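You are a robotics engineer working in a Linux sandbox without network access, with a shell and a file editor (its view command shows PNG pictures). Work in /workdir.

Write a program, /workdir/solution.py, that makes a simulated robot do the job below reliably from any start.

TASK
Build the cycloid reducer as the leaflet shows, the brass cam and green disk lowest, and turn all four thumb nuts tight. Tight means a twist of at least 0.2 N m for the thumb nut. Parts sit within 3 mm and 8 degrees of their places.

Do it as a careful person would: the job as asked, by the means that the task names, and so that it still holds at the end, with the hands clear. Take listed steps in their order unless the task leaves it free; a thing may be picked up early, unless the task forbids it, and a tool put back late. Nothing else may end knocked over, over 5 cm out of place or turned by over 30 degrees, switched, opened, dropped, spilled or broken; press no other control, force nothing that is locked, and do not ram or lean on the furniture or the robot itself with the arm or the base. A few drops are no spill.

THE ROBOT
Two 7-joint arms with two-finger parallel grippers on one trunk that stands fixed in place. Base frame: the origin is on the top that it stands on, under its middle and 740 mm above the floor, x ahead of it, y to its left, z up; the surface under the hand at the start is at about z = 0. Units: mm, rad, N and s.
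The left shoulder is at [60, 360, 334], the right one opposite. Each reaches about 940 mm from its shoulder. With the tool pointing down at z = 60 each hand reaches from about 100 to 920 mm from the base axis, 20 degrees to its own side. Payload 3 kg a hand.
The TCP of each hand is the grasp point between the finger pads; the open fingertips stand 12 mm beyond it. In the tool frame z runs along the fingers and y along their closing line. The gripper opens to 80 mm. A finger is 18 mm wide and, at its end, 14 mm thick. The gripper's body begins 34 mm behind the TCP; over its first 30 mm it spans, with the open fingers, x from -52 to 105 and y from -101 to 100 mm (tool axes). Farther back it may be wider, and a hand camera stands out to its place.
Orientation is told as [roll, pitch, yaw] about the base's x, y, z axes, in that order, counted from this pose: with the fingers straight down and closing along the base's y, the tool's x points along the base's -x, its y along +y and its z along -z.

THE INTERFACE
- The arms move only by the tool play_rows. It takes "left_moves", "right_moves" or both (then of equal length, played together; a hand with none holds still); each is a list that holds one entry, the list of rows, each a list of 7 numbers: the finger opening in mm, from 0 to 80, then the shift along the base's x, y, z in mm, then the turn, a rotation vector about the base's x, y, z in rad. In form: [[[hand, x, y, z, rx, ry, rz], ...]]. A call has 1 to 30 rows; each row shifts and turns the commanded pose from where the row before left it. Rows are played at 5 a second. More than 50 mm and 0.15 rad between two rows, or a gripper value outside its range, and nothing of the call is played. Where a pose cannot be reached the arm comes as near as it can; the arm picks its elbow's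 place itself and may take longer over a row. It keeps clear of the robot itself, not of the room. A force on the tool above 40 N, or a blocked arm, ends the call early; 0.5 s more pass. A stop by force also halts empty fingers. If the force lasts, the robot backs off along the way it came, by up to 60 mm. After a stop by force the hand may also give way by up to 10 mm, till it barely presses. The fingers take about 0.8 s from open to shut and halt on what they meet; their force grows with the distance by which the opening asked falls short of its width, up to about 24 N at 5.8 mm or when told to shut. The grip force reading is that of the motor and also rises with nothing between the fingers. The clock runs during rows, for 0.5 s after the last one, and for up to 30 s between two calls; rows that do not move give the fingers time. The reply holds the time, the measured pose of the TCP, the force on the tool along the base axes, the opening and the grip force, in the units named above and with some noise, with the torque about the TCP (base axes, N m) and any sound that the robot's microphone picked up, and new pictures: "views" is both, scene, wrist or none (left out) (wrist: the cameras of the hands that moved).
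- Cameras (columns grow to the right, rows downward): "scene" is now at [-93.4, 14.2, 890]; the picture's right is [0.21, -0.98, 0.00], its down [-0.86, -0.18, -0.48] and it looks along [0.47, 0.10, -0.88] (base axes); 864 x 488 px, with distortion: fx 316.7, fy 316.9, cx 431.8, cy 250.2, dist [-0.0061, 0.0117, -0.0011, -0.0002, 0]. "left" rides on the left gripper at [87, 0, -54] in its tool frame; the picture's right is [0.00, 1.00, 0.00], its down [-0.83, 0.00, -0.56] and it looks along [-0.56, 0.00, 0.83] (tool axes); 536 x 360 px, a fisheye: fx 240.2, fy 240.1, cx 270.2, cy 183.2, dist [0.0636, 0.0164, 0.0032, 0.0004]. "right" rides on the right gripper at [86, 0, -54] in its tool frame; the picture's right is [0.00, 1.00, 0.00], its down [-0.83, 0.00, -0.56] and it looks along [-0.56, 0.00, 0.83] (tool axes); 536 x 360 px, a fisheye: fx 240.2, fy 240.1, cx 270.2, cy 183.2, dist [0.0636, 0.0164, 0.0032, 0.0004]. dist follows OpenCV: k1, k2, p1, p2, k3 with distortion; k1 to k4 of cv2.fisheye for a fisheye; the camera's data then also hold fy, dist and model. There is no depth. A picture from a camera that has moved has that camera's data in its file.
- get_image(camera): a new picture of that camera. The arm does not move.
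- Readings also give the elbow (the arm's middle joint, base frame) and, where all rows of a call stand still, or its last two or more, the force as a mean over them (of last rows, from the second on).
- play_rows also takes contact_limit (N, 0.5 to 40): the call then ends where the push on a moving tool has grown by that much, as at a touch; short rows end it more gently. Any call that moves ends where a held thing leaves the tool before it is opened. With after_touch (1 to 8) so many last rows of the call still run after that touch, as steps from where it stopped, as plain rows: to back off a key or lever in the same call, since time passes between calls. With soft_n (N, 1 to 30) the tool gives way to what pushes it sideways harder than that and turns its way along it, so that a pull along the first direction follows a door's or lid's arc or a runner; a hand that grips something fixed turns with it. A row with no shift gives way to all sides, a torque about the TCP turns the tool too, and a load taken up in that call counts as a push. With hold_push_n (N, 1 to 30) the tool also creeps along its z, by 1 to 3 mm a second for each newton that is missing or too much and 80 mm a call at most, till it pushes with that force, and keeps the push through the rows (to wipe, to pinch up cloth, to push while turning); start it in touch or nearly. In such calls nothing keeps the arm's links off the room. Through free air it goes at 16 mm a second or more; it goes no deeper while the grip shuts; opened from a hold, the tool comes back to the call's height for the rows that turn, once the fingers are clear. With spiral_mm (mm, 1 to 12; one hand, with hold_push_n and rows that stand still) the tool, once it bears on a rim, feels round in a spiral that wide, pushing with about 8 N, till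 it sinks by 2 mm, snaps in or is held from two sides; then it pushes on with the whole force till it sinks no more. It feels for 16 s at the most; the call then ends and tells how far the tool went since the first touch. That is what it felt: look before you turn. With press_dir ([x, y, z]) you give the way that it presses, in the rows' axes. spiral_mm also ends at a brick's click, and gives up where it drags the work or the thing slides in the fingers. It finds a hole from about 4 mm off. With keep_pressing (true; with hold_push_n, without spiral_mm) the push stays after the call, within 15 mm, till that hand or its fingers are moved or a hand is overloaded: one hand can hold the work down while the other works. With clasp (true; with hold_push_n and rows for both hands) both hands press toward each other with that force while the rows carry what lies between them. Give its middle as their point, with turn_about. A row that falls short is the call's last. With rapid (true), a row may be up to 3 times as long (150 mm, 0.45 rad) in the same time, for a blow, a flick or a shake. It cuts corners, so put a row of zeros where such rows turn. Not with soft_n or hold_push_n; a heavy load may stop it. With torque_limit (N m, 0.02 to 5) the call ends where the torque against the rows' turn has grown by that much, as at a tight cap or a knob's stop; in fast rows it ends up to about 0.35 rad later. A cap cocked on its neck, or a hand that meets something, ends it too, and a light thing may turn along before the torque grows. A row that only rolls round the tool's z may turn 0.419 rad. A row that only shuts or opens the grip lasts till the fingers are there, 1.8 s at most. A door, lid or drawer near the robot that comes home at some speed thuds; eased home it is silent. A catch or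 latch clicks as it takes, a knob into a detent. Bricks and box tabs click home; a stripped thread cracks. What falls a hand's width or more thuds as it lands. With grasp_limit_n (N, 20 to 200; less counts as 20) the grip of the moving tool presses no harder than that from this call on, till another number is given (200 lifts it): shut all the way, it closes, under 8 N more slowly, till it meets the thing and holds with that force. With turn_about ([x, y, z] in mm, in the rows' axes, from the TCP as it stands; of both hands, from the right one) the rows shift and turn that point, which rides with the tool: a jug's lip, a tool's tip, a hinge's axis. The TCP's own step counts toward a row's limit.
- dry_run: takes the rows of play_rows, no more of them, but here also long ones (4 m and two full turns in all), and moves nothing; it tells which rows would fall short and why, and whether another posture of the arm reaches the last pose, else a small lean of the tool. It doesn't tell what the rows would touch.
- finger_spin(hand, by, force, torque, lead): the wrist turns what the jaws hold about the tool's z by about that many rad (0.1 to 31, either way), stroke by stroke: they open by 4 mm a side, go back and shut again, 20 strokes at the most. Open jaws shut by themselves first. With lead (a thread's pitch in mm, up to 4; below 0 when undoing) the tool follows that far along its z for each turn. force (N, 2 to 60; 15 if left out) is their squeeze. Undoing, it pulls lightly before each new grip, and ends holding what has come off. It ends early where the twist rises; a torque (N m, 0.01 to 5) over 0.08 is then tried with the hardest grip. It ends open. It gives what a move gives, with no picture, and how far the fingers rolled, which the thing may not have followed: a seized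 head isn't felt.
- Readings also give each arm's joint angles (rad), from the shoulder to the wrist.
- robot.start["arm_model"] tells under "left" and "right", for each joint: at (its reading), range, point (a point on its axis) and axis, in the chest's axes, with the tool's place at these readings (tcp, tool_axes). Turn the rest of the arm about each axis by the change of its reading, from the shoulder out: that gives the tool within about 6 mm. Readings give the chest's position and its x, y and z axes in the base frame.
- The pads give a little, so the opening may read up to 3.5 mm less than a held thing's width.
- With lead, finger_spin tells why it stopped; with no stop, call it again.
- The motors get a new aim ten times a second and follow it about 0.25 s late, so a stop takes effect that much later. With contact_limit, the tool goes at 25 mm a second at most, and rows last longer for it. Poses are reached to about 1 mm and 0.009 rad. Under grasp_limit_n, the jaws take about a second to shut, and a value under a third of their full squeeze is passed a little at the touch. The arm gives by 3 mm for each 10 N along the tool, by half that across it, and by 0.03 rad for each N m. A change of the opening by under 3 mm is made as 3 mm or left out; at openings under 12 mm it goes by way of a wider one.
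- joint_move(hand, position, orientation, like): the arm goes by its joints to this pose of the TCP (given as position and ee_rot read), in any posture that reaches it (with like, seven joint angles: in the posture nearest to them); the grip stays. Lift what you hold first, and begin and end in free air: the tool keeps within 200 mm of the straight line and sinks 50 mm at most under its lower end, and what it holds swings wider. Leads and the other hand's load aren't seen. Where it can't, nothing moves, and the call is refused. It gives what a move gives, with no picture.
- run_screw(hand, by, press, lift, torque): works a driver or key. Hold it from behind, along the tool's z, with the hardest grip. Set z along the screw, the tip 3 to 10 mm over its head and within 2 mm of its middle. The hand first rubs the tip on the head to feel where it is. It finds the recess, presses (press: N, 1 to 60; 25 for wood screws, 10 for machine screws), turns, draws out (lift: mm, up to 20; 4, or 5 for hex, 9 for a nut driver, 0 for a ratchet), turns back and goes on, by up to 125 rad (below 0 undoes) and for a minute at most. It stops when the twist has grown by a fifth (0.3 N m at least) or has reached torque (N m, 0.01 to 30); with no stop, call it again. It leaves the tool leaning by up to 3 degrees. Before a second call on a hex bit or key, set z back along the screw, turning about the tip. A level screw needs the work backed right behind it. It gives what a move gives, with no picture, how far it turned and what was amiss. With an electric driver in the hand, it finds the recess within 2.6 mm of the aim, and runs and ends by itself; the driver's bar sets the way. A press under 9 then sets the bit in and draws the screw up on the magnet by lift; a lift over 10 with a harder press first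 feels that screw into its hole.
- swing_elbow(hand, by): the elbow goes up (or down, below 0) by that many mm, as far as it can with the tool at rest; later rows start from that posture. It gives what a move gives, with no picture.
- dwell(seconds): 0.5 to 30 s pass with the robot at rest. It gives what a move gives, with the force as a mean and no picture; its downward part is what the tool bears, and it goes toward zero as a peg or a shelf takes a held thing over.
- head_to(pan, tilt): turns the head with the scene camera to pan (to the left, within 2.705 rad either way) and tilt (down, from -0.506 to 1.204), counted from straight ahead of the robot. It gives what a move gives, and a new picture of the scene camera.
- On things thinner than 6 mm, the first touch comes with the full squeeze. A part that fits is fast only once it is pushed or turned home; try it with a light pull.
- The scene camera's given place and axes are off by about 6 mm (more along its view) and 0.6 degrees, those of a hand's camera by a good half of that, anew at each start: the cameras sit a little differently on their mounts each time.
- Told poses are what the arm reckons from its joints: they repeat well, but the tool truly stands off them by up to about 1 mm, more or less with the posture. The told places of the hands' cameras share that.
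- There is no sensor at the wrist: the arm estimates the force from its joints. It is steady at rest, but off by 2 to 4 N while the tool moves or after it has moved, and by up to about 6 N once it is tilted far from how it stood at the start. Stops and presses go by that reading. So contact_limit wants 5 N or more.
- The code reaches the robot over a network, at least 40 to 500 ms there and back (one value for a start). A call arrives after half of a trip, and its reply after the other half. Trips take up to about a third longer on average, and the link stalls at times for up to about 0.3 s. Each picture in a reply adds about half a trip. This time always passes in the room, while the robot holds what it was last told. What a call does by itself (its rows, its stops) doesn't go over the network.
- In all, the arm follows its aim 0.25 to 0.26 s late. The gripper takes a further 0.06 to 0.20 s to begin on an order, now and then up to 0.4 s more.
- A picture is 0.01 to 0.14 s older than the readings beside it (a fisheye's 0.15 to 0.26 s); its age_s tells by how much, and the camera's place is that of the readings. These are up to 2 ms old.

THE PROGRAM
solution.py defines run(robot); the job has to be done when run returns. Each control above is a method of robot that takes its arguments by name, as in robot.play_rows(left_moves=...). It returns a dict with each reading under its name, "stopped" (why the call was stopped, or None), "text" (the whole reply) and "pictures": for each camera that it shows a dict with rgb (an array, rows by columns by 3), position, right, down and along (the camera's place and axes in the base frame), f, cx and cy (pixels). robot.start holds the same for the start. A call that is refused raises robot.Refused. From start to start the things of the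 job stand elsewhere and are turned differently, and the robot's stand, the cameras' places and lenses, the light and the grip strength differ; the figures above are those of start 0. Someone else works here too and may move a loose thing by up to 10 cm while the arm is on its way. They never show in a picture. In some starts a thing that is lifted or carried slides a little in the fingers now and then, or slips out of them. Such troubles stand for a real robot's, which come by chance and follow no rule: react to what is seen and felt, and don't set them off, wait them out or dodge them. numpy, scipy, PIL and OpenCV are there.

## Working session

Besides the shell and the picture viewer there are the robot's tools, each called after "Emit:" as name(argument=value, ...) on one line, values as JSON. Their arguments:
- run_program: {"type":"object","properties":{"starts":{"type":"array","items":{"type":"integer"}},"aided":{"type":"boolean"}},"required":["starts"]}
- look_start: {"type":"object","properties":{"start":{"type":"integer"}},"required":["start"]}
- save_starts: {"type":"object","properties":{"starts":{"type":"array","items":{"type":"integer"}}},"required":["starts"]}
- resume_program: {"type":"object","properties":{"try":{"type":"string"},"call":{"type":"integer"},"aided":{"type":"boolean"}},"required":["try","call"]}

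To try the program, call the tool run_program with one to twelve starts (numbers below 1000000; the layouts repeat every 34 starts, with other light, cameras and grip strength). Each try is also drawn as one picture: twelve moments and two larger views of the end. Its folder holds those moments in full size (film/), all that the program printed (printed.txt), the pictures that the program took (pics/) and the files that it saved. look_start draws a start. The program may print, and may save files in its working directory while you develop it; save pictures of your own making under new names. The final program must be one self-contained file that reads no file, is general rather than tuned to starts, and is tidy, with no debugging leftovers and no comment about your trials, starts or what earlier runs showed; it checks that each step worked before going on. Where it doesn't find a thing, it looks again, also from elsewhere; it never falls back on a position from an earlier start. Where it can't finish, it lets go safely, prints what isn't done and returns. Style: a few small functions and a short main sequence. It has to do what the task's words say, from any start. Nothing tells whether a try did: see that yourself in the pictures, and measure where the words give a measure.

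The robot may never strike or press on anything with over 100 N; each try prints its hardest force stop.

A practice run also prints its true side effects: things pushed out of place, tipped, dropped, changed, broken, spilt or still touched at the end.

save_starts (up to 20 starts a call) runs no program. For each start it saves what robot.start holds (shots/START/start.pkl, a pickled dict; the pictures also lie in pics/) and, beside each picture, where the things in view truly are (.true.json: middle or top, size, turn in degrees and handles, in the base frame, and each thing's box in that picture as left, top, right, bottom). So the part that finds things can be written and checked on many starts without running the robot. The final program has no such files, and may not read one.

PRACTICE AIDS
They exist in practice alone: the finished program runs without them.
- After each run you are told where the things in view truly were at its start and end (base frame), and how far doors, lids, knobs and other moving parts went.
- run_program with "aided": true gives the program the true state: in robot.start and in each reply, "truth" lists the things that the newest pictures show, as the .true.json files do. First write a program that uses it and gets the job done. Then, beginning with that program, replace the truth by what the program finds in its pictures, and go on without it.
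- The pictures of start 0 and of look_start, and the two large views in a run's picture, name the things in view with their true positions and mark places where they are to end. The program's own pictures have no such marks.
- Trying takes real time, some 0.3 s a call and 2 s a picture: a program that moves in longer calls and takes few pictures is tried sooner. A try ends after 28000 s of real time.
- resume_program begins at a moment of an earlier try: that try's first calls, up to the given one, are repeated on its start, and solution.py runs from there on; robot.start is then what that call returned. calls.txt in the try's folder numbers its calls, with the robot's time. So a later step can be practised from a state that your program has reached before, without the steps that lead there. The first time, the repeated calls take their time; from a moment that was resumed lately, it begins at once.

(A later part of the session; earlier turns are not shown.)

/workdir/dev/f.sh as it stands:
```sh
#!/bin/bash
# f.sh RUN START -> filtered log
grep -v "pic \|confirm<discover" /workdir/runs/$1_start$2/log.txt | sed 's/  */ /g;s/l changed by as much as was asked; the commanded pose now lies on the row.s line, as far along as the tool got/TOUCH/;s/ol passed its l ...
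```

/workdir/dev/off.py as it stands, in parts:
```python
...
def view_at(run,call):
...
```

Emit:
run_program(starts=[35,44,20,2,3,34,7,9,14,33], aided=true)

```text
start 35: the program ran to its end; ended at 1951 s after 685 calls; force stops 0; side effects: none; picture: runs/040_start35/film.png
truly, at the start (base frame, mm): ring roller middle [396.0, 163.0, 11.0], turned 131.0 degrees; ring roller middle [40.0, -171.0, 11.0], turned 140.0 degrees; ring roller middle [435.0, -19.0, 11.0], turned -141.0 degrees; ring roller middle [50.0, 62.0, 11.0], turned 137.0 degrees; ring roller middle [426.0, 31.0, 11.0], turned 14.0 degrees; ring roller middle [263.0, 119.0, 19.0], turned -37.0 degrees; ring roller middle [152.0, 89.0, 11.0], turned -100.0 degrees; ring roller middle [191.0, -232.0, 11.0], turned 100.0 degrees; brass cam middle [260.0, 540.0, 5.0], turned -61.0 degrees; lobed disk middle [30.0, 558.0, 4.0], turned 3.0 degrees; steel cam middle [319.0, 411.0, 5.0], turned -14.0 degrees; lobed disk middle [423.0, 422.0, 4.0], turned -174.0 degrees; output flange middle [351.0, -10.0, 25.0], turned 75.0 degrees; ball bearing middle [460.0, -205.0, 6.0], turned 143.0 degrees; spider cover middle [410.0, 262.0, 4.0], turned 177.0 degrees; thumb nut middle [74.0, -93.0, 6.0], turned 20.0 degrees
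truly, at the end (base frame, mm): ring roller middle [316.0, 200.0, 89.0], turned 112.0 degrees; ring roller middle [300.0, 239.0, 89.0], turned -26.0 degrees; ring roller middle [260.0, 256.0, 89.0], turned -35.0 degrees; ring roller middle [220.0, 160.0, 89.0], turned 146.0 degrees; ring roller middle [300.0, 160.0, 89.0], turned 59.0 degrees; ring roller middle [260.0, 144.0, 89.0], turned -34.0 degrees; ring roller middle [204.0, 200.0, 89.0], turned -66.0 degrees; ring roller middle [220.0, 240.0, 89.0], turned 101.0 degrees; lobed disk middle [262.0, 197.0, 82.0], turned 167.0 degrees; lobed disk middle [261.0, 201.0, 91.0], turned -90.0 degrees; output flange middle [261.0, 200.0, 105.0], turned 116.0 degrees; ball bearing middle [261.0, 200.0, 108.0], turned -171.0 degrees; spider cover middle [260.0, 200.0, 107.0], turned 180.0 degrees; thumb nut middle [317.0, 143.0, 117.0], turned -25.0 degrees; thumb nut middle [203.0, 257.0, 117.0], turned -64.0 degrees; thumb nut middle [317.0, 257.0, 117.0], turned 28.0 degrees
The reducer is built and tight.
calls 685 cpu 121

start 44: the program ran to its end; ended at 1901 s after 702 calls; force stops 0; side effects: none; picture: runs/040_start44/film.png
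truly, at the start (base frame, mm): ring roller middle [123.0, 13.0, 11.0], turned 51.0 degrees; ring roller middle [188.0, -361.0, 9.0], turned -56.0 degrees; ring roller middle [426.0, -233.0, 11.0], turned 57.0 degrees; ring roller middle [145.0, -31.0, 11.0], turned -100.0 degrees; ring roller middle [359.0, -54.0, 11.0], turned -134.0 degrees; ring roller middle [134.0, -87.0, 11.0], turned 121.0 degrees; ring roller middle [94.0, -177.0, 11.0], turned -156.0 degrees; ring roller middle [524.0, -489.0, 11.0], turned -159.0 degrees; brass cam middle [391.0, 184.0, 5.0], turned -19.0 degrees; lobed disk middle [214.0, 220.0, 4.0], turned 53.0 degrees; steel cam middle [431.0, -45.0, 5.0], turned 109.0 degrees; lobed disk middle [169.0, 496.0, 4.0], turned -42.0 degrees; output flange middle [384.0, 40.0, 25.0], turned -162.0 degrees; ball bearing middle [389.0, -376.0, 6.0], turned 3.0 degrees; spider cover middle [434.0, 306.0, 4.0], turned -95.0 degrees; thumb nut middle [84.0, -126.0, 6.0], turned 3.0 degrees
truly, at the end (base frame, mm): ring roller middle [204.0, 0.0, 89.0], turned -27.0 degrees; ring roller middle [220.0, -40.0, 89.0], turned -58.0 degrees; ring roller middle [300.0, -40.0, 89.0], turned 92.0 degrees; ring roller middle [316.0, 0.0, 89.0], turned 146.0 degrees; ring roller middle [260.0, -56.0, 89.0], turned -156.0 degrees; ring roller middle [300.0, 40.0, 89.0], turned 110.0 degrees; ring roller middle [260.0, 56.0, 89.0], turned 69.0 degrees; ring roller middle [220.0, 39.0, 89.0], turned -81.0 degrees; lobed disk middle [259.0, -1.0, 82.0], turned -38.0 degrees; lobed disk middle [261.0, 4.0, 91.0], turned 65.0 degrees; output flange middle [260.0, 0.0, 105.0], turned -142.0 degrees; ball bearing middle [261.0, -1.0, 108.0], turned 59.0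 degrees; spider cover middle [260.0, -1.0, 107.0], turned -90.0 degrees; thumb nut middle [203.0, -57.0, 117.0], turned -10.0 degrees; thumb nut middle [317.0, 57.0, 117.0], turned 99.0 degrees; thumb nut middle [317.0, -57.0, 117.0], turned 3.0 degrees
Trying again: the roller is gone.
The reducer is built and tight.
calls 702 cpu 146

start 20: the program ran to its end; ended at 1155 s after 696 calls; force stops 1, the hardest at 40 N; side effects: none; picture: runs/040_start20/film.png
truly, at the start (base frame, mm): ring roller middle [452.0, -450.0, 11.0], turned -56.0 degrees; ring roller middle [431.0, -300.0, 11.0], turned 50.0 degrees; ring roller middle [228.0, -386.0, 9.0], turned -62.0 degrees; ring roller middle [181.0, -471.0, 11.0], turned 128.0 degrees; ring roller middle [337.0, -457.0, 17.0], turned 84.0 degrees; ring roller middle [303.0, -27.0, 11.0], turned 176.0 degrees; ring roller middle [404.0, -548.0, 11.0], turned -20.0 degrees; ring roller middle [197.0, -137.0, 11.0], turned -65.0 degrees; brass cam middle [274.0, 21.0, 5.0], turned -124.0 degrees; lobed disk middle [155.0, 202.0, 4.0], turned 128.0 degrees; steel cam middle [459.0, -126.0, 5.0], turned -117.0 degrees; lobed disk middle [440.0, 218.0, 4.0], turned 67.0 degrees; output flange middle [572.0, -425.0, 25.0], turned -119.0 degrees; ball bearing middle [92.0, -230.0, 6.0], turned 79.0 degrees; spider cover middle [409.0, 59.0, 4.0], turned -89.0 degrees; thumb nut middle [286.0, -540.0, 6.0], turned 135.0 degrees
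truly, at the end (base frame, mm): ring roller middle [310.0, -206.0, 89.0], turned -12.0 degrees; ring roller middle [350.0, -111.0, 89.0], turned 28.0 degrees; ring roller middle [254.0, -150.0, 89.0], turned 95.0 degrees; ring roller middle [271.0, -190.0, 89.0], turned -165.0 degrees; ring roller middle [310.0, -94.0, 89.0], turned 143.0 degrees; ring roller middle [366.0, -150.0, 89.0], turned 177.0 degrees; ring roller middle [271.0, -111.0, 89.0], turned 139.0 degrees; ring roller middle [350.0, -190.0, 89.0], turned -133.0 degrees; brass cam middle [240.0, 10.0, 5.0], turned -101.0 degrees; lobed disk middle [155.0, 202.0, 4.0], turned 128.0 degrees; steel cam middle [459.0, -126.0, 5.0], turned -117.0 degrees; lobed disk middle [440.0, 218.0, 4.0], turned 67.0 degrees; output flange middle [572.0, -425.0, 25.0], turned -119.0 degrees; ball bearing middle [92.0, -230.0, 6.0], turned 79.0 degrees; spider cover middle [409.0, 59.0, 4.0], turned -89.0 degrees; thumb nut middle [286.0, -540.0, 6.0], turned 135.0 degrees
Trying again: the part slipped out of the fingers.
Not done: the brass cam did not go in. Still to fit: brass cam, green disk, steel cam, yellow disk, flange, bearing, cover, nut, nut, nut, nut. No nut is tight yet.
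calls 696 cpu 178

start 2: the program ran to its end; ended at 667 s after 321 calls; force stops 1, the hardest at 40 N; side effects: none; picture: runs/040_start2/film.png
truly, at the start (base frame, mm): ring roller middle [206.0, -112.0, 11.0], turned -51.0 degrees; ring roller middle [515.0, -252.0, 11.0], turned 6.0 degrees; ring roller middle [398.0, -613.0, 11.0], turned 72.0 degrees; ring roller middle [198.0, -550.0, 11.0], turned 176.0 degrees; ring roller middle [475.0, -179.0, 11.0], turned 150.0 degrees; ring roller middle [258.0, -282.0, 11.0], turned 90.0 degrees; ring roller middle [159.0, -195.0, 11.0], turned -61.0 degrees; ring roller middle [169.0, -318.0, 11.0], turned -133.0 degrees; brass cam middle [126.0, -65.0, 5.0], turned 53.0 degrees; lobed disk middle [134.0, 167.0, 4.0], turned 136.0 degrees; steel cam middle [84.0, -11.0, 5.0], turned 99.0 degrees; lobed disk middle [393.0, 271.0, 4.0], turned 37.0 degrees; output flange middle [472.0, -68.0, 25.0], turned 50.0 degrees; ball bearing middle [429.0, -361.0, 6.0], turned 6.0 degrees; spider cover middle [461.0, 102.0, 4.0], turned -96.0 degrees; thumb nut middle [412.0, -298.0, 6.0], turned 14.0 degrees
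truly, at the end (base frame, mm): ring roller middle [310.0, -206.0, 89.0], turned -153.0 degrees; ring roller middle [350.0, -110.0, 89.0], turned 17.0 degrees; ring roller middle [349.0, -190.0, 89.0], turned 161.0 degrees; ring roller middle [310.0, -94.0, 89.0], turned -54.0 degrees; ring roller middle [271.0, -190.0, 89.0], turned -177.0 degrees; ring roller middle [254.0, -150.0, 89.0], turned -121.0 degrees; ring roller middle [366.0, -150.0, 89.0], turned -163.0 degrees; ring roller middle [169.0, -318.0, 11.0], turned -133.0 degrees; brass cam middle [126.0, -65.0, 5.0], turned 53.0 degrees; lobed disk middle [134.0, 167.0, 4.0], turned 136.0 degrees; steel cam middle [84.0, -11.0, 5.0], turned 99.0 degrees; lobed disk middle [393.0, 271.0, 4.0], turned 37.0 degrees; output flange middle [472.0, -68.0, 25.0], turned 50.0 degrees; ball bearing middle [429.0, -361.0, 6.0], turned 6.0 degrees; spider cover middle [461.0, 102.0, 4.0], turned -96.0 degrees; thumb nut middle [412.0, -298.0, 6.0], turned 14.0 degrees
Trying again: the left hand did not get to its place.
Trying again: the part slipped out of the fingers.
Not done: the roller cannot be reached. Still to fit: roller, brass cam, green disk, steel cam, yellow disk, flange, bearing, cover, nut, nut, nut, nut. No nut is tight yet.
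calls 321 cpu 110

start 3: the program ran to its end; ended at 1958 s after 698 calls; force stops 0; side effects: none; picture: runs/040_start3/film.png
truly, at the start (base frame, mm): ring roller middle [433.0, 231.0, 11.0], turned 148.0 degrees; ring roller middle [376.0, -159.0, 11.0], turned 145.0 degrees; ring roller middle [283.0, -180.0, 17.0], turned -140.0 degrees; ring roller middle [321.0, -84.0, 17.0], turned -141.0 degrees; ring roller middle [410.0, 5.0, 11.0], turned 96.0 degrees; ring roller middle [370.0, -3.0, 11.0], turned 150.0 degrees; ring roller middle [437.0, 146.0, 11.0], turned 124.0 degrees; ring roller middle [343.0, -246.0, 11.0], turned 158.0 degrees; brass cam middle [326.0, 288.0, 5.0], turned 153.0 degrees; lobed disk middle [195.0, 330.0, 4.0], turned 107.0 degrees; steel cam middle [404.0, 70.0, 5.0], turned 70.0 degrees; output flange middle [409.0, -77.0, 25.0], turned -78.0 degrees; ball bearing middle [614.0, -123.0, 6.0], turned 121.0 degrees; spider cover middle [387.0, 518.0, 4.0], turned 110.0 degrees; thumb nut middle [111.0, -32.0, 6.0], turned 146.0 degrees; thumb nut middle [113.0, 39.0, 6.0], turned -148.0 degrees
truly, at the end (base frame, mm): ring roller middle [366.0, 150.0, 89.0], turned -179.0 degrees; ring roller middle [350.0, 110.0, 89.0], turned 179.0 degrees; ring roller middle [349.0, 190.0, 89.0], turned -107.0 degrees; ring roller middle [270.0, 189.0, 89.0], turned -175.0 degrees; ring roller middle [310.0, 94.0, 89.0], turned 152.0 degrees; ring roller middle [310.0, 206.0, 89.0], turned 116.0 degrees; ring roller middle [254.0, 150.0, 89.0], turned 102.0 degrees; ring roller middle [270.0, 110.0, 89.0], turned -157.0 degrees; lobed disk middle [310.0, 146.0, 82.0], turned 115.0 degrees; lobed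 disk middle [309.0, 152.0, 91.0], turned -141.0 degrees; output flange middle [310.0, 149.0, 105.0], turned -38.0 degrees; ball bearing middle [310.0, 150.0, 108.0], turned 167.0 degrees; spider cover middle [311.0, 150.0, 107.0], turned 0.0 degrees; thumb nut middle [253.0, 93.0, 117.0], turned -9.0 degrees; thumb nut middle [253.0, 207.0, 117.0], turned -170.0 degrees; thumb nut middle [367.0, 207.0, 117.0], turned -43.0 degrees
Trying again: the steel cam is not quite where it was.
Trying again: the nut is gone.
The reducer is built and tight.
calls 698 cpu 141

start 34: the program ran to its end; ended at 1254 s after 608 calls; force stops 0; side effects: none; picture: runs/040_start34/film.png
truly, at the start (base frame, mm): ring roller middle [474.0, -75.0, 11.0], turned -143.0 degrees; ring roller middle [381.0, 250.0, 11.0], turned 65.0 degrees; ring roller middle [483.0, -258.0, 11.0], turned 158.0 degrees; ring roller middle [174.0, -188.0, 11.0], turned 86.0 degrees; ring roller middle [186.0, 186.0, 11.0], turned -83.0 degrees; ring roller middle [138.0, 151.0, 11.0], turned 52.0 degrees; ring roller middle [202.0, 67.0, 11.0], turned -37.0 degrees; ring roller middle [514.0, 67.0, 11.0], turned 7.0 degrees; brass cam middle [202.0, 590.0, 5.0], turned 43.0 degrees; lobed disk middle [354.0, 548.0, 4.0], turned -170.0 degrees; steel cam middle [478.0, 193.0, 5.0], turned 58.0 degrees; lobed disk middle [247.0, 388.0, 4.0], turned -9.0 degrees; output flange middle [418.0, 49.0, 25.0], turned 168.0 degrees; ball bearing middle [91.0, -165.0, 6.0], turned -36.0 degrees; spider cover middle [419.0, 356.0, 4.0], turned -168.0 degrees; thumb nut middle [262.0, -329.0, 6.0], turned -37.0 degrees
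truly, at the end (base frame, mm): ring roller middle [271.0, 190.0, 89.0], turned -109.0 degrees; ring roller middle [254.0, 150.0, 89.0], turned -24.0 degrees; ring roller middle [270.0, 110.0, 89.0], turned 169.0 degrees; ring roller middle [349.0, 190.0, 89.0], turned 74.0 degrees; ring roller middle [366.0, 150.0, 89.0], turned 19.0 degrees; ring roller middle [310.0, 206.0, 89.0], turned 53.0 degrees; ring roller middle [310.0, 94.0, 89.0], turned -48.0 degrees; ring roller middle [350.0, 110.0, 89.0], turned 120.0 degrees; brass cam middle [310.0, 147.0, 83.0], turned -88.0 degrees; lobed disk middle [396.0, 435.0, 10.0], turned 134.0 degrees; steel cam middle [478.0, 193.0, 5.0], turned 58.0 degrees; lobed disk middle [247.0, 388.0, 4.0], turned -9.0 degrees; output flange middle [418.0, 49.0, 25.0], turned 168.0 degrees; ball bearing middle [91.0, -165.0, 6.0], turned -36.0 degrees; spider cover middle [419.0, 356.0, 4.0], turned -168.0 degrees; thumb nut middle [262.0, -329.0, 6.0], turned -37.0 degrees
Trying again: the brass cam is gone.
Trying again: the part slipped out of the fingers.
Not done: the green disk was not found. Still to fit: green disk, steel cam, yellow disk, flange, bearing, cover, nut, nut, nut, nut. No nut is tight yet.
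calls 608 cpu 189

start 7: the program ran to its end; ended at 742 s after 509 calls; force stops 0; side effects: none; picture: runs/040_start7/film.png
truly, at the start (base frame, mm): ring roller middle [203.0, -231.0, 11.0], turned 61.0 degrees; ring roller middle [301.0, -507.0, 11.0], turned -175.0 degrees; ring roller middle [296.0, -648.0, 11.0], turned 100.0 degrees; ring roller middle [375.0, -720.0, 11.0], turned -89.0 degrees; ring roller middle [416.0, -88.0, 11.0], turned -30.0 degrees; ring roller middle [403.0, -582.0, 11.0], turned -107.0 degrees; ring roller middle [132.0, -458.0, 11.0], turned 120.0 degrees; ring roller middle [294.0, -315.0, 17.0], turned 139.0 degrees; brass cam middle [201.0, -117.0, 5.0], turned 43.0 degrees; lobed disk middle [174.0, 84.0, 4.0], turned -7.0 degrees; steel cam middle [465.0, -85.0, 5.0], turned 83.0 degrees; lobed disk middle [419.0, 242.0, 4.0], turned -92.0 degrees; output flange middle [471.0, -191.0, 25.0], turned 42.0 degrees; ball bearing middle [475.0, -471.0, 6.0], turned 21.0 degrees; spider cover middle [432.0, 37.0, 4.0], turned 160.0 degrees; thumb nut middle [472.0, -321.0, 6.0], turned 132.0 degrees
truly, at the end (base frame, mm): ring roller middle [271.0, -189.0, 89.0], turned -29.0 degrees; ring roller middle [366.0, -150.0, 89.0], turned -84.0 degrees; ring roller middle [350.0, -189.0, 89.0], turned -92.0 degrees; ring roller middle [270.0, -111.0, 89.0], turned 80.0 degrees; ring roller middle [310.0, -206.0, 89.0], turned -41.0 degrees; ring roller middle [350.0, -110.0, 89.0], turned -51.0 degrees; ring roller middle [310.0, -94.0, 89.0], turned -106.0 degrees; ring roller middle [254.0, -150.0, 89.0], turned -97.0 degrees; brass cam middle [281.0, 29.0, 5.0], turned -66.0 degrees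; lobed disk middle [174.0, 84.0, 4.0], turned -7.0 degrees; steel cam middle [465.0, -85.0, 5.0], turned 83.0 degrees; lobed disk middle [419.0, 242.0, 4.0], turned -92.0 degrees; output flange middle [471.0, -191.0, 25.0], turned 42.0 degrees; ball bearing middle [475.0, -471.0, 6.0], turned 21.0 degrees; spider cover middle [432.0, 37.0, 4.0], turned 160.0 degrees; thumb nut middle [472.0, -321.0, 6.0], turned 132.0 degrees
Trying again: the left hand did not get to its place.
Trying again: the left hand did not get to its place.
Trying again: the left hand did not get to its place.
Trying again: the left hand did not get to its place.
Trying again: the left hand did not get to its place.
Trying again: the left hand did not get to its place.
Trying again: the left hand did not get to its place.
Trying again: the left hand did not get to its place.
Trying again: the left hand did not get to its place.
Trying again: the left hand did not get to its place.
Trying again: the left hand did not get to its place.
Trying again: the left hand did not get to its place.
Trying again: the left hand did not get to its place.
Trying again: the left hand did not get to its place.
Trying again: the left hand did not get to its place.
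Trying again: the left hand did not get to its place.
Trying again: the left hand did not get to its place.
Trying again: the left hand did not get to its place.
Trying again: the left hand did not get to its place.
Not done: the brass cam did not go in. Still to fit: brass cam, green disk, steel cam, yellow disk, flange, bearing, cover, nut, nut, nut, nut. No nut is tight yet.
calls 509 cpu 139

start 9: the program ran to its end; ended at 1757 s after 617 calls; force stops 0; side effects: none; picture: runs/040_start9/film.png
truly, at the start (base frame, mm): ring roller middle [147.0, 21.0, 11.0], turned -167.0 degrees; ring roller middle [422.0, 20.0, 11.0], turned -21.0 degrees; ring roller middle [206.0, -65.0, 11.0], turned 119.0 degrees; ring roller middle [436.0, -278.0, 11.0], turned -59.0 degrees; ring roller middle [52.0, -125.0, 11.0], turned 8.0 degrees; ring roller middle [364.0, -348.0, 11.0], turned -136.0 degrees; ring roller middle [195.0, -182.0, 11.0], turned 44.0 degrees; ring roller middle [485.0, -270.0, 11.0], turned -61.0 degrees; brass cam middle [457.0, 71.0, 5.0], turned -113.0 degrees; lobed disk middle [90.0, 176.0, 4.0], turned -76.0 degrees; steel cam middle [269.0, 301.0, 5.0], turned -173.0 degrees; lobed disk middle [358.0, 453.0, 4.0], turned -26.0 degrees; output flange middle [425.0, -139.0, 25.0], turned -53.0 degrees; ball bearing middle [543.0, -422.0, 6.0], turned 141.0 degrees; spider cover middle [433.0, 254.0, 4.0], turned 26.0 degrees; thumb nut middle [253.0, -343.0, 6.0], turned 88.0 degrees
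truly, at the end (base frame, mm): ring roller middle [254.0, 50.0, 89.0], turned -72.0 degrees; ring roller middle [310.0, -6.0, 89.0], turned -57.0 degrees; ring roller middle [366.0, 50.0, 89.0], turned 120.0 degrees; ring roller middle [270.0, 90.0, 89.0], turned -2.0 degrees; ring roller middle [310.0, 106.0, 89.0], turned 7.0 degrees; ring roller middle [349.0, 90.0, 89.0], turned -68.0 degrees; ring roller middle [270.0, 11.0, 89.0], turned 55.0 degrees; ring roller middle [350.0, 10.0, 89.0], turned -4.0 degrees; lobed disk middle [311.0, 48.0, 82.0], turned -140.0 degrees; lobed disk middle [312.0, 53.0, 91.0], turned 13.0 degrees; output flange middle [311.0, 49.0, 105.0], turned -38.0 degrees; ball bearing middle [311.0, 49.0, 108.0], turned -150.0 degrees; spider cover middle [311.0, 50.0, 107.0], turned 0.0 degrees; thumb nut middle [367.0, -7.0, 117.0], turned 78.0 degrees; thumb nut middle [367.0, 107.0, 117.0], turned -81.0 degrees; thumb nut middle [253.0, -7.0, 117.0], turned -117.0 degrees
Trying again: the part slipped out of the fingers.
The reducer is built and tight.
calls 617 cpu 140

start 14: the program ran to its end; ended at 1838 s after 656 calls; force stops 1, the hardest at 40 N; side effects: none; picture: runs/040_start14/film.png
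truly, at the start (base frame, mm): ring roller middle [368.0, -200.0, 11.0], turned 170.0 degrees; ring roller middle [294.0, -390.0, 17.0], turned -71.0 degrees; ring roller middle [363.0, -161.0, 11.0], turned -170.0 degrees; ring roller middle [113.0, -189.0, 11.0], turned 11.0 degrees; ring roller middle [301.0, -564.0, 11.0], turned -132.0 degrees; ring roller middle [515.0, -106.0, 11.0], turned 155.0 degrees; ring roller middle [375.0, -419.0, 11.0], turned 155.0 degrees; ring roller middle [268.0, -342.0, 17.0], turned -88.0 degrees; brass cam middle [464.0, -32.0, 5.0], turned -18.0 degrees; lobed disk middle [309.0, 171.0, 4.0], turned -95.0 degrees; steel cam middle [435.0, -102.0, 5.0], turned 67.0 degrees; lobed disk middle [157.0, 223.0, 4.0], turned 49.0 degrees; output flange middle [490.0, -204.0, 25.0], turned -140.0 degrees; ball bearing middle [530.0, -326.0, 6.0], turned -70.0 degrees; spider cover middle [467.0, 90.0, 4.0], turned -8.0 degrees; thumb nut middle [160.0, -453.0, 6.0], turned 155.0 degrees
truly, at the end (base frame, mm): ring roller middle [254.0, -50.0, 89.0], turned -90.0 degrees; ring roller middle [350.0, -10.0, 89.0], turned -83.0 degrees; ring roller middle [366.0, -50.0, 89.0], turned -170.0 degrees; ring roller middle [350.0, -89.0, 89.0], turned 34.0 degrees; ring roller middle [270.0, -90.0, 89.0], turned -30.0 degrees; ring roller middle [310.0, 7.0, 89.0], turned 33.0 degrees; ring roller middle [310.0, -106.0, 89.0], turned -31.0 degrees; lobed disk middle [312.0, -53.0, 82.0], turned 167.0 degrees; lobed disk middle [309.0, -45.0, 91.0], turned 116.0 degrees; output flange middle [309.0, -51.0, 105.0], turned -90.0 degrees; ball bearing middle [309.0, -51.0, 108.0], turned -14.0 degrees; spider cover middle [310.0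, -50.0, 107.0], turned 90.0 degrees; thumb nut middle [367.0, 7.0, 117.0], turned -117.0 degrees; thumb nut middle [367.0, -107.0, 117.0], turned 49.0 degrees; thumb nut middle [253.0, 7.0, 117.0], turned -103.0 degrees; thumb nut middle [253.0, -107.0, 117.0], turned -153.0 degrees
Trying again: the part slipped out of the fingers.
The reducer is built and tight.
calls 656 cpu 131

start 33: the program ran to its end; ended at 1367 s after 672 calls; force stops 0; side effects: none; picture: runs/040_start33/film.png
truly, at the start (base frame, mm): ring roller middle [198.0, -227.0, 11.0], turned 14.0 degrees; ring roller middle [114.0, -232.0, 11.0], turned -114.0 degrees; ring roller middle [473.0, -187.0, 11.0], turned -8.0 degrees; ring roller middle [390.0, -337.0, 11.0], turned 35.0 degrees; ring roller middle [239.0, 31.0, 11.0], turned -41.0 degrees; ring roller middle [284.0, -307.0, 17.0], turned 21.0 degrees; ring roller middle [139.0, -41.0, 11.0], turned 45.0 degrees; ring roller middle [317.0, -545.0, 11.0], turned -158.0 degrees; brass cam middle [305.0, 238.0, 5.0], turned 118.0 degrees; lobed disk middle [212.0, 184.0, 4.0], turned -98.0 degrees; steel cam middle [115.0, -143.0, 5.0], turned -139.0 degrees; lobed disk middle [26.0, 171.0, 4.0], turned -106.0 degrees; output flange middle [377.0, -123.0, 25.0], turned 25.0 degrees; ball bearing middle [409.0, -265.0, 6.0], turned 67.0 degrees; spider cover middle [374.0, 109.0, 4.0], turned -97.0 degrees; thumb nut middle [377.0, -558.0, 6.0], turned -165.0 degrees
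truly, at the end (base frame, mm): ring roller middle [204.0, -100.0, 89.0], turned 173.0 degrees; ring roller middle [221.0, -139.0, 89.0], turned -114.0 degrees; ring roller middle [300.0, -60.0, 89.0], turned -97.0 degrees; ring roller middle [300.0, -139.0, 89.0], turned 35.0 degrees; ring roller middle [260.0, -156.0, 89.0], turned -64.0 degrees; ring roller middle [260.0, -44.0, 89.0], turned 116.0 degrees; ring roller middle [316.0, -100.0, 89.0], turned 3.0 degrees; ring roller middle [220.0, -60.0, 89.0], turned -12.0 degrees; lobed disk middle [262.0, -102.0, 82.0], turned -142.0 degrees; steel cam middle [260.0, -97.0, 92.0], turned -85.0 degrees; lobed disk middle [258.0, -98.0, 91.0], turned -141.0 degrees; output flange middle [468.0, 19.0, 25.0], turned -100.0 degrees; ball bearing middle [409.0, -265.0, 6.0], turned 67.0 degrees; spider cover middle [374.0, 109.0, 4.0], turned -97.0 degrees; thumb nut middle [377.0, -558.0, 6.0], turned -165.0 degrees; thumb nut middle [557.0, -524.0, 6.0], turned 173.0 degrees
Trying again: the part slipped out of the fingers.
Not done: the flange was not found. Still to fit: flange, bearing, cover, nut, nut, nut, nut. No nut is tight yet.
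calls 672 cpu 208
```

```bash
cd /workdir
for s in 20 2 34 9 14 33; do echo "== $s"; dev/f.sh 040 $s | grep -B14 -A3 "slipped" | cut -c1-200; done
```

```text
== 20
 fit true_seat BASE 0.78 [ 0.1 0.5 0.2 0.1 0. 0.1] at [ 310.3 -149.2 0.3]
 feel_to [-0.2 0.3 18.5 -0. 0.2 -0. ] r [ 350.2 -108.6 119.6] F [ 0.3 -0.2 1.9] w 17.0 el 2 TOUCH
 press_in r [ 350.6 -109.5 98.8] F [-0.2 0.2 2.4] w 17.0 el 4 SANK
 best_of check_seat roller [0]/9
 fit check_seat roller 0.92 [-0.5 -0.2 0.1 -0. -0.4 -0.1] at [ 349.6 -110.1 78.5]
 > install ROLLER call 150
 > grasp right roller [ 337.4 -456.5 6.1] polar [295.4 -19.1 28.9 -25.9 -9.4 27.1] call 152
 feel_to [-0.4 -0.6 -0.1 0.2 -0.1 0.1] r [ 351.2 -457.1 60.8] F [ 0.6 1.4 0. ] w 31.0 el 9 
 fit confirm<close_in roller 0.73 [ 0.3 -0.6 0. -0. 0. -0. ] at [ 337.1 -456.1 6.1]
 fit confirm<close_in roller 0.60 [ 0.1 -0.1 0. -0. -0. -0. ] at [ 337.2 -456.2 6.1]
 feel_to [-0. -0.4 -0.2 0.2 -0.2 0.1] r [ 339. -456.6 38.7] F [-0.2 0.3 1.1] w 31.0 el 13 
 feel_to [ 0.1 -0.2 -0.5 0.2 -0.1 0.1] r [ 339.1 -456.4 28.4] F [ 0.5 -0.2 3.1] w 31.0 el 16 
 grip r [ 339.1 -456.4 28.4] F [ 0.6 -0.2 3.2] w 17.0 el 16 
 move FAILED <grasp r [ 351.5 -456.5 60.7] F [-0.2 0.2 0. ] w 0.0 el 9 stopped in row 5 (right hand): the held thing left the tool; the commanded pose is now the measured one
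!! Trying again: the part slipped out of the fingers.
 > install ROLLER call 162
 joint_move right [-0.473, -0.195, -0.045, 2.726, -0.065, 0.808, -1.731] None
 > grasp right roller [ 348.9 -456.5 6.1] polar [305.1 -18.4 27.9 7.1 -11.3 8.8] call 168
== 2
 reaches NO choose [ 170.9 -318.8 22.5] fall short: row 21, 22, 23, 24 (row 21: the arm is stretched; short by 9.0 mm and 0.017 rad; no clear posture reaches th l [ 499.9 360.8 560.3] F [-0.
 > grasp right roller [ 199. -549.9 -0. ] polar [237. -53.8 22.8 -47.4 1.2 28.6] call 223
 fit confirm<notice roller 0.34 [-0. 0. 0. 0. 0. -0.] at [ 198.7 -551.2 -0. ]
 feel_to [ 0.4 0.4 -0.4 0. 0. -0.1] r [ 206.8 -562.3 54.4] F [ 1.9 1.1 -0.9] w 31.3 el 46 
 fit confirm<close_in roller 0.64 [ 0.1 -0.1 0. 0. -0. -0. ] at [ 198.2 -550.5 0. ]
 fit confirm<close_in roller 0.50 [ 0.1 -0. 0. 0. 0. -0. ] at [ 198.3 -550.6 0. ]
 feel_to [-0.2 0.1 -0.8 -0. 0.1 -0.1] r [ 199.1 -552. 32. ] F [ 2.1 2.1 -1.6] w 31.3 el 69 
 feel_to [ 0.1 -0.1 -0.8 -0. 0.1 -0. ] r [ 199.4 -552.2 22. ] F [ 1.2 1. -0.9] w 31.3 el 79 
 grip r [ 199.3 -552.2 22. ] F [ 1. 1. -0.9] w 16.9 el 79 
 fit inspect roller 0.83 [-0.3 -0.1 -0.1 0. 0.3 -0. ] at [-8.7 -0. 20.4]
 joint_move right [-0.377, 0.129, -0.536, 2.84, 0.145, 0.696, -0.079] None
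 joint_move right [-0.599, 0.117, -0.33, 2.84, 0.094, 0.693, -0.04] None
 joint_move right [-0.855, 0.11, -0.089, 2.84, 0.042, 0.691, -0.002] None
 move FAILED <follow r [ 339.8 -447.6 88.9] F [ 1.2 1.7 -2.6] w 0.0 el 6 stopped in row 11 (right hand): the held thing left the tool; the commanded pose is now the measured one
!! Trying again: the part slipped out of the fingers.
 > install ROLLER call 240
 joint_move right [-0.258, -0.34, 0.201, 1.834, 0.072, 1.642, -0.065] None
 joint_move right [-0.009, -0.332, 0.005, 1.836, 0.005, 1.641, -0.005] None
== 34
 joint_move left [-0.03, -0.012, 0.902, 2.637, -0.38, 0.972, -0.403] None
 > grasp left green disk [ 352. 548.7 0. ] polar [374.9 35.1 17. -18.4 0. -0. ] call 351
 joint_move left [-0.03, -0.012, 0.902, 2.637, -0.38, 0.972, -0.403] None
 joint_move left [-0.03, -0.012, 0.902, 2.637, -0.38, 0.972, -0.401] None
 joint_move left [-0.03, -0.012, 0.902, 2.637, -0.38, 0.972, -0.401] None
 feel_to [-0.3 0.3 0.3 0. -0. 0. ] l [ 366.4 575.6 52.3] F [-1.5 -1. 0.1] w 46.3 el 7 
 fit confirm<close_in green disk 0.74 [-0.4 0.3 -0. -0. -0. -0. ] at [351.7 548.3 -0. ]
 fit confirm<close_in green disk 0.74 [ 0.2 -0.1 -0. -0. -0. 0.1] at [351.9 548.4 -0. ]
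 feel_to [-0.5 -0.1 0.4 0. 0. 0. ] l [ 365.9 575.2 27.4] F [-0.8 -1. 0.6] w 46.3 el 8 
 feel_to [-0.4 0.1 0. 0. 0. 0. ] l [ 366. 575.4 17. ] F [-1.4 0.4 0.3] w 46.3 el 7 
 grip l [ 365.9 575.5 16.9] F [-1.1 0.5 0.4] w 35.4 el 7 
 fit inspect green disk 0.48 [-0.5 0.3 -0.6 0.1 0.4 -1.4] at [ -0. -30.8 17.5]
 fit inspect green disk 0.64 [ 0.2 -0.6 -0.5 -0.6 -0.4 -0.2] at [ 0.3 -30.9 18. ]
 move FAILED <follow l [ 418.4 398.3 87.1] F [-0.3 -0.1 -0.9] w 0.0 el 10 stopped in row 10 (left hand): the held thing left the tool; the commanded pose is now the measured one
!! Trying again: the part slipped out of the fingers.
 > install GREEN DISK call 368
 joint_move left [-0.393, 0.049, 0.272, 2.845, -0.066, 0.246, -1.658] None
 joint_move left [-0.133, 0.047, 0.023, 2.845, -0.016, 0.246, -1.695] None
== 9
 feel_to [-0.3 -0.3 18.9 -0.3 -0.1 0. ] l [ 366.2 49. 119.2] F [ 0.1 -1.1 0.8] w 17.3 el 5 TOUCH
 press_in l [ 365.7 49.8 97.9] F [-0.7 0.6 0.5] w 17.3 el 9 SANK
 best_of check_seat roller [0]/9
 fit check_seat roller 0.82 [-0.3 -0.6 0.9 -0.1 -0.7 -0.3] at [ 365.7 50.1 78.4]
 > install ROLLER call 119
 > grasp right roller [147.3 19.4 -0. ] polar [389.3 77. 20. 24.2 0. -0. ] call 122
 feel_to [-0.1 0.3 -0.4 0.3 0.2 -0. ] r [ 148. 21.3 54.6] F [-0.2 1.4 -0.8] w 30.7 el 34 
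 fit confirm<close_in roller 0.86 [ 0.4 0.3 -0. -0. 0. -0. ] at [148.5 20.4 -0. ]
 fit confirm<close_in roller 0.80 [ 0.2 -0.1 -0. -0. -0. -0. ] at [148.3 20.6 -0. ]
 feel_to [-0.3 -0. -0.8 0.3 0.2 -0. ] r [ 148. 20.6 29.2] F [ 0.1 1.4 -0.2] w 30.7 el 37 
 feel_to [-0. -0.2 -0.5 0.3 0.2 -0. ] r [ 148.3 20.4 19.5] F [ 0.1 1.4 1.3] w 30.7 el 37 
 grip r [ 148.3 20.4 19.6] F [ 0.1 1.4 1.5] w 17.0 el 37 
 fit inspect roller 0.92 [ 0.9 0.1 -0.3 0.2 -0. 0. ] at [-0.9 -0. 20. ]
 move FAILED <follow r [ 205.4 39.4 121. ] F [ 0.8 0.2 -0.8] w 0.0 el 10 stopped in row 6 (right hand): the held thing left the tool; the commanded pose is now the measured one
!! Trying again: the part slipped out of the fingers.
 > install ROLLER call 136
 joint_move right [0.965, 0.07, 0.248, 2.649, -0.031, 0.422, -0.981] None
 joint_move right [1.147, 0.068, 0.073, 2.649, -0.002, 0.422, -1.002] None
== 14
 fit true_seat BASE 0.69 [ 0.3 -1.1 0.3 -0. 0. -0.1] at [310.3 -50.3 -0.1]
 fit true_seat flange 0.67 [-0. 0.4 -0.3 0. -0. 0. ] at [310. -50.2 79.7]
 feel_to [-0.7 0.3 0.2 0.5 -0.2 -0. ] r [309.6 -52.5 118.9] F [-0.5 -0.2 1.3] w 51.3 el 2 
 best_of check_seat bearing [0]/11
 fit check_seat bearing 0.43 [ 0.2 -0.1 -1.4 -0.4 -0.1 0. ] at [310. -49.9 100.6]
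 > install COVER call 453
 > grasp right cover [466.6 91. -0.1] polar [650. 50.5 13.2 -12.9 -0. -0. ] call 455
 feel_to [ 0.2 -0. 0. 0.3 -0.4 0.1] r [ 474.7 139.6 48.2] F [ 0.6 -2.5 0.4] w 26.1 el 11 
 fit confirm<close_in cover 0.71 [-0.4 0.1 0. 0. -0. -0.1] at [467.5 88.7 -0. ]
 fit confirm<close_in cover 0.76 [-0. -0. 0. 0. -0. -0.] at [467.5 88.7 -0. ]
 feel_to [-0.1 0.6 0.2 0.4 -0.5 0.2] r [ 474.3 139.8 23.4] F [-0.7 -1.5 0.4] w 26.1 el 12 
 feel_to [-0.4 0.2 0.6 0.4 -0.5 0.2] r [ 474. 139.4 13.8] F [-1. -0.9 1. ] w 26.1 el 12 
 grip r [ 474. 139.5 13.9] F [-0.7 -0.8 1.3] w 17.7 el 12 
 move FAILED <grasp r [ 474.5 139.6 48.2] F [-0.5 -0.6 0.2] w 0.0 el 12 stopped in row 5 (right hand): the held thing left the tool; the commanded pose is now the measured one
!! Trying again: the part slipped out of the fingers.
 > install COVER call 465
 joint_move right [0.73, 0.483, 0.038, 1.794, -0.023, 0.862, -1.686] None
 > grasp right cover [466.1 91.1 -0. ] polar [566.7 45. 13.2 -5.9 -0. -0. ] call 471
== 33
 fit check_seat yellow disk 0.89 [ 0. -0.1 0.7 0.2 0.4 0.3] at [260.6 -96.3 87.4]
 > install FLANGE call 444
 > grasp right flange [ 376.7 -121.8 -0. ] polar [396.8 36.9 45.4 -78.8 8. 11.9] call 446
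 feel_to [-0.6 -0.4 -1. -0.1 0.2 -0.2] r [ 382.3 -121.2 78.6] F [ 0.3 -0.5 2. ] w 53.5 el 8 
 fit confirm<close_in flange 0.83 [ 0. -0.3 -0. -0. 0. 0.8] at [ 376.2 -122.6 -0. ]
 fit confirm<close_in flange 0.79 [ 0. 0.1 -0. -0. 0. 2.8] at [ 376.2 -122.5 -0. ]
 feel_to [-0.1 -0.6 -0.8 -0.1 0.1 -0.1] r [ 376.7 -123. 54.5] F [-1.4 -2.1 1.9] w 53.5 el 15 
 feel_to [-0.1 -0.3 -1. -0.1 0.1 -0.1] r [ 376.7 -122.7 44.3] F [-0.1 -1.3 2.3] w 53.5 el 16 
 grip r [ 376.7 -122.7 44.4] F [-0.6 -1.8 2.7] w 38.9 el 16 
 fit inspect flange 0.64 [ 0.6 0.3 -0. 0.3 -0. -2.6] at [-11.3 0.2 43. ]
 fit inspect flange 0.67 [ 0.2 0.2 -0.1 0.2 -0.1 -0.4] at [-11.6 0.3 43. ]
 best_of inspect flange [21]/28
 fit inspect flange 0.64 [ 0.2 0.1 -0.1 0.1 -0.1 -0.4] at [-11.6 0.3 43.1]
 move FAILED <follow r [ 374.5 -113.8 177.1] F [-0.4 -1.7 2. ] w 12.2 el 1 stopped in row 3 (right hand): the held thing left the tool; the commanded pose is now the measured one
!! Trying again: the part slipped out of the fingers.
 > install FLANGE call 461
 fit confirm<notice bearing 0.54 [-0.1 -0.1 -0. 0. -0. 0. ] at [ 410.2 -264.8 -0. ]
 joint_move right [0.33, -0.201, -0.262, 2.731, -0.117, 0.808, -1.677] None
```

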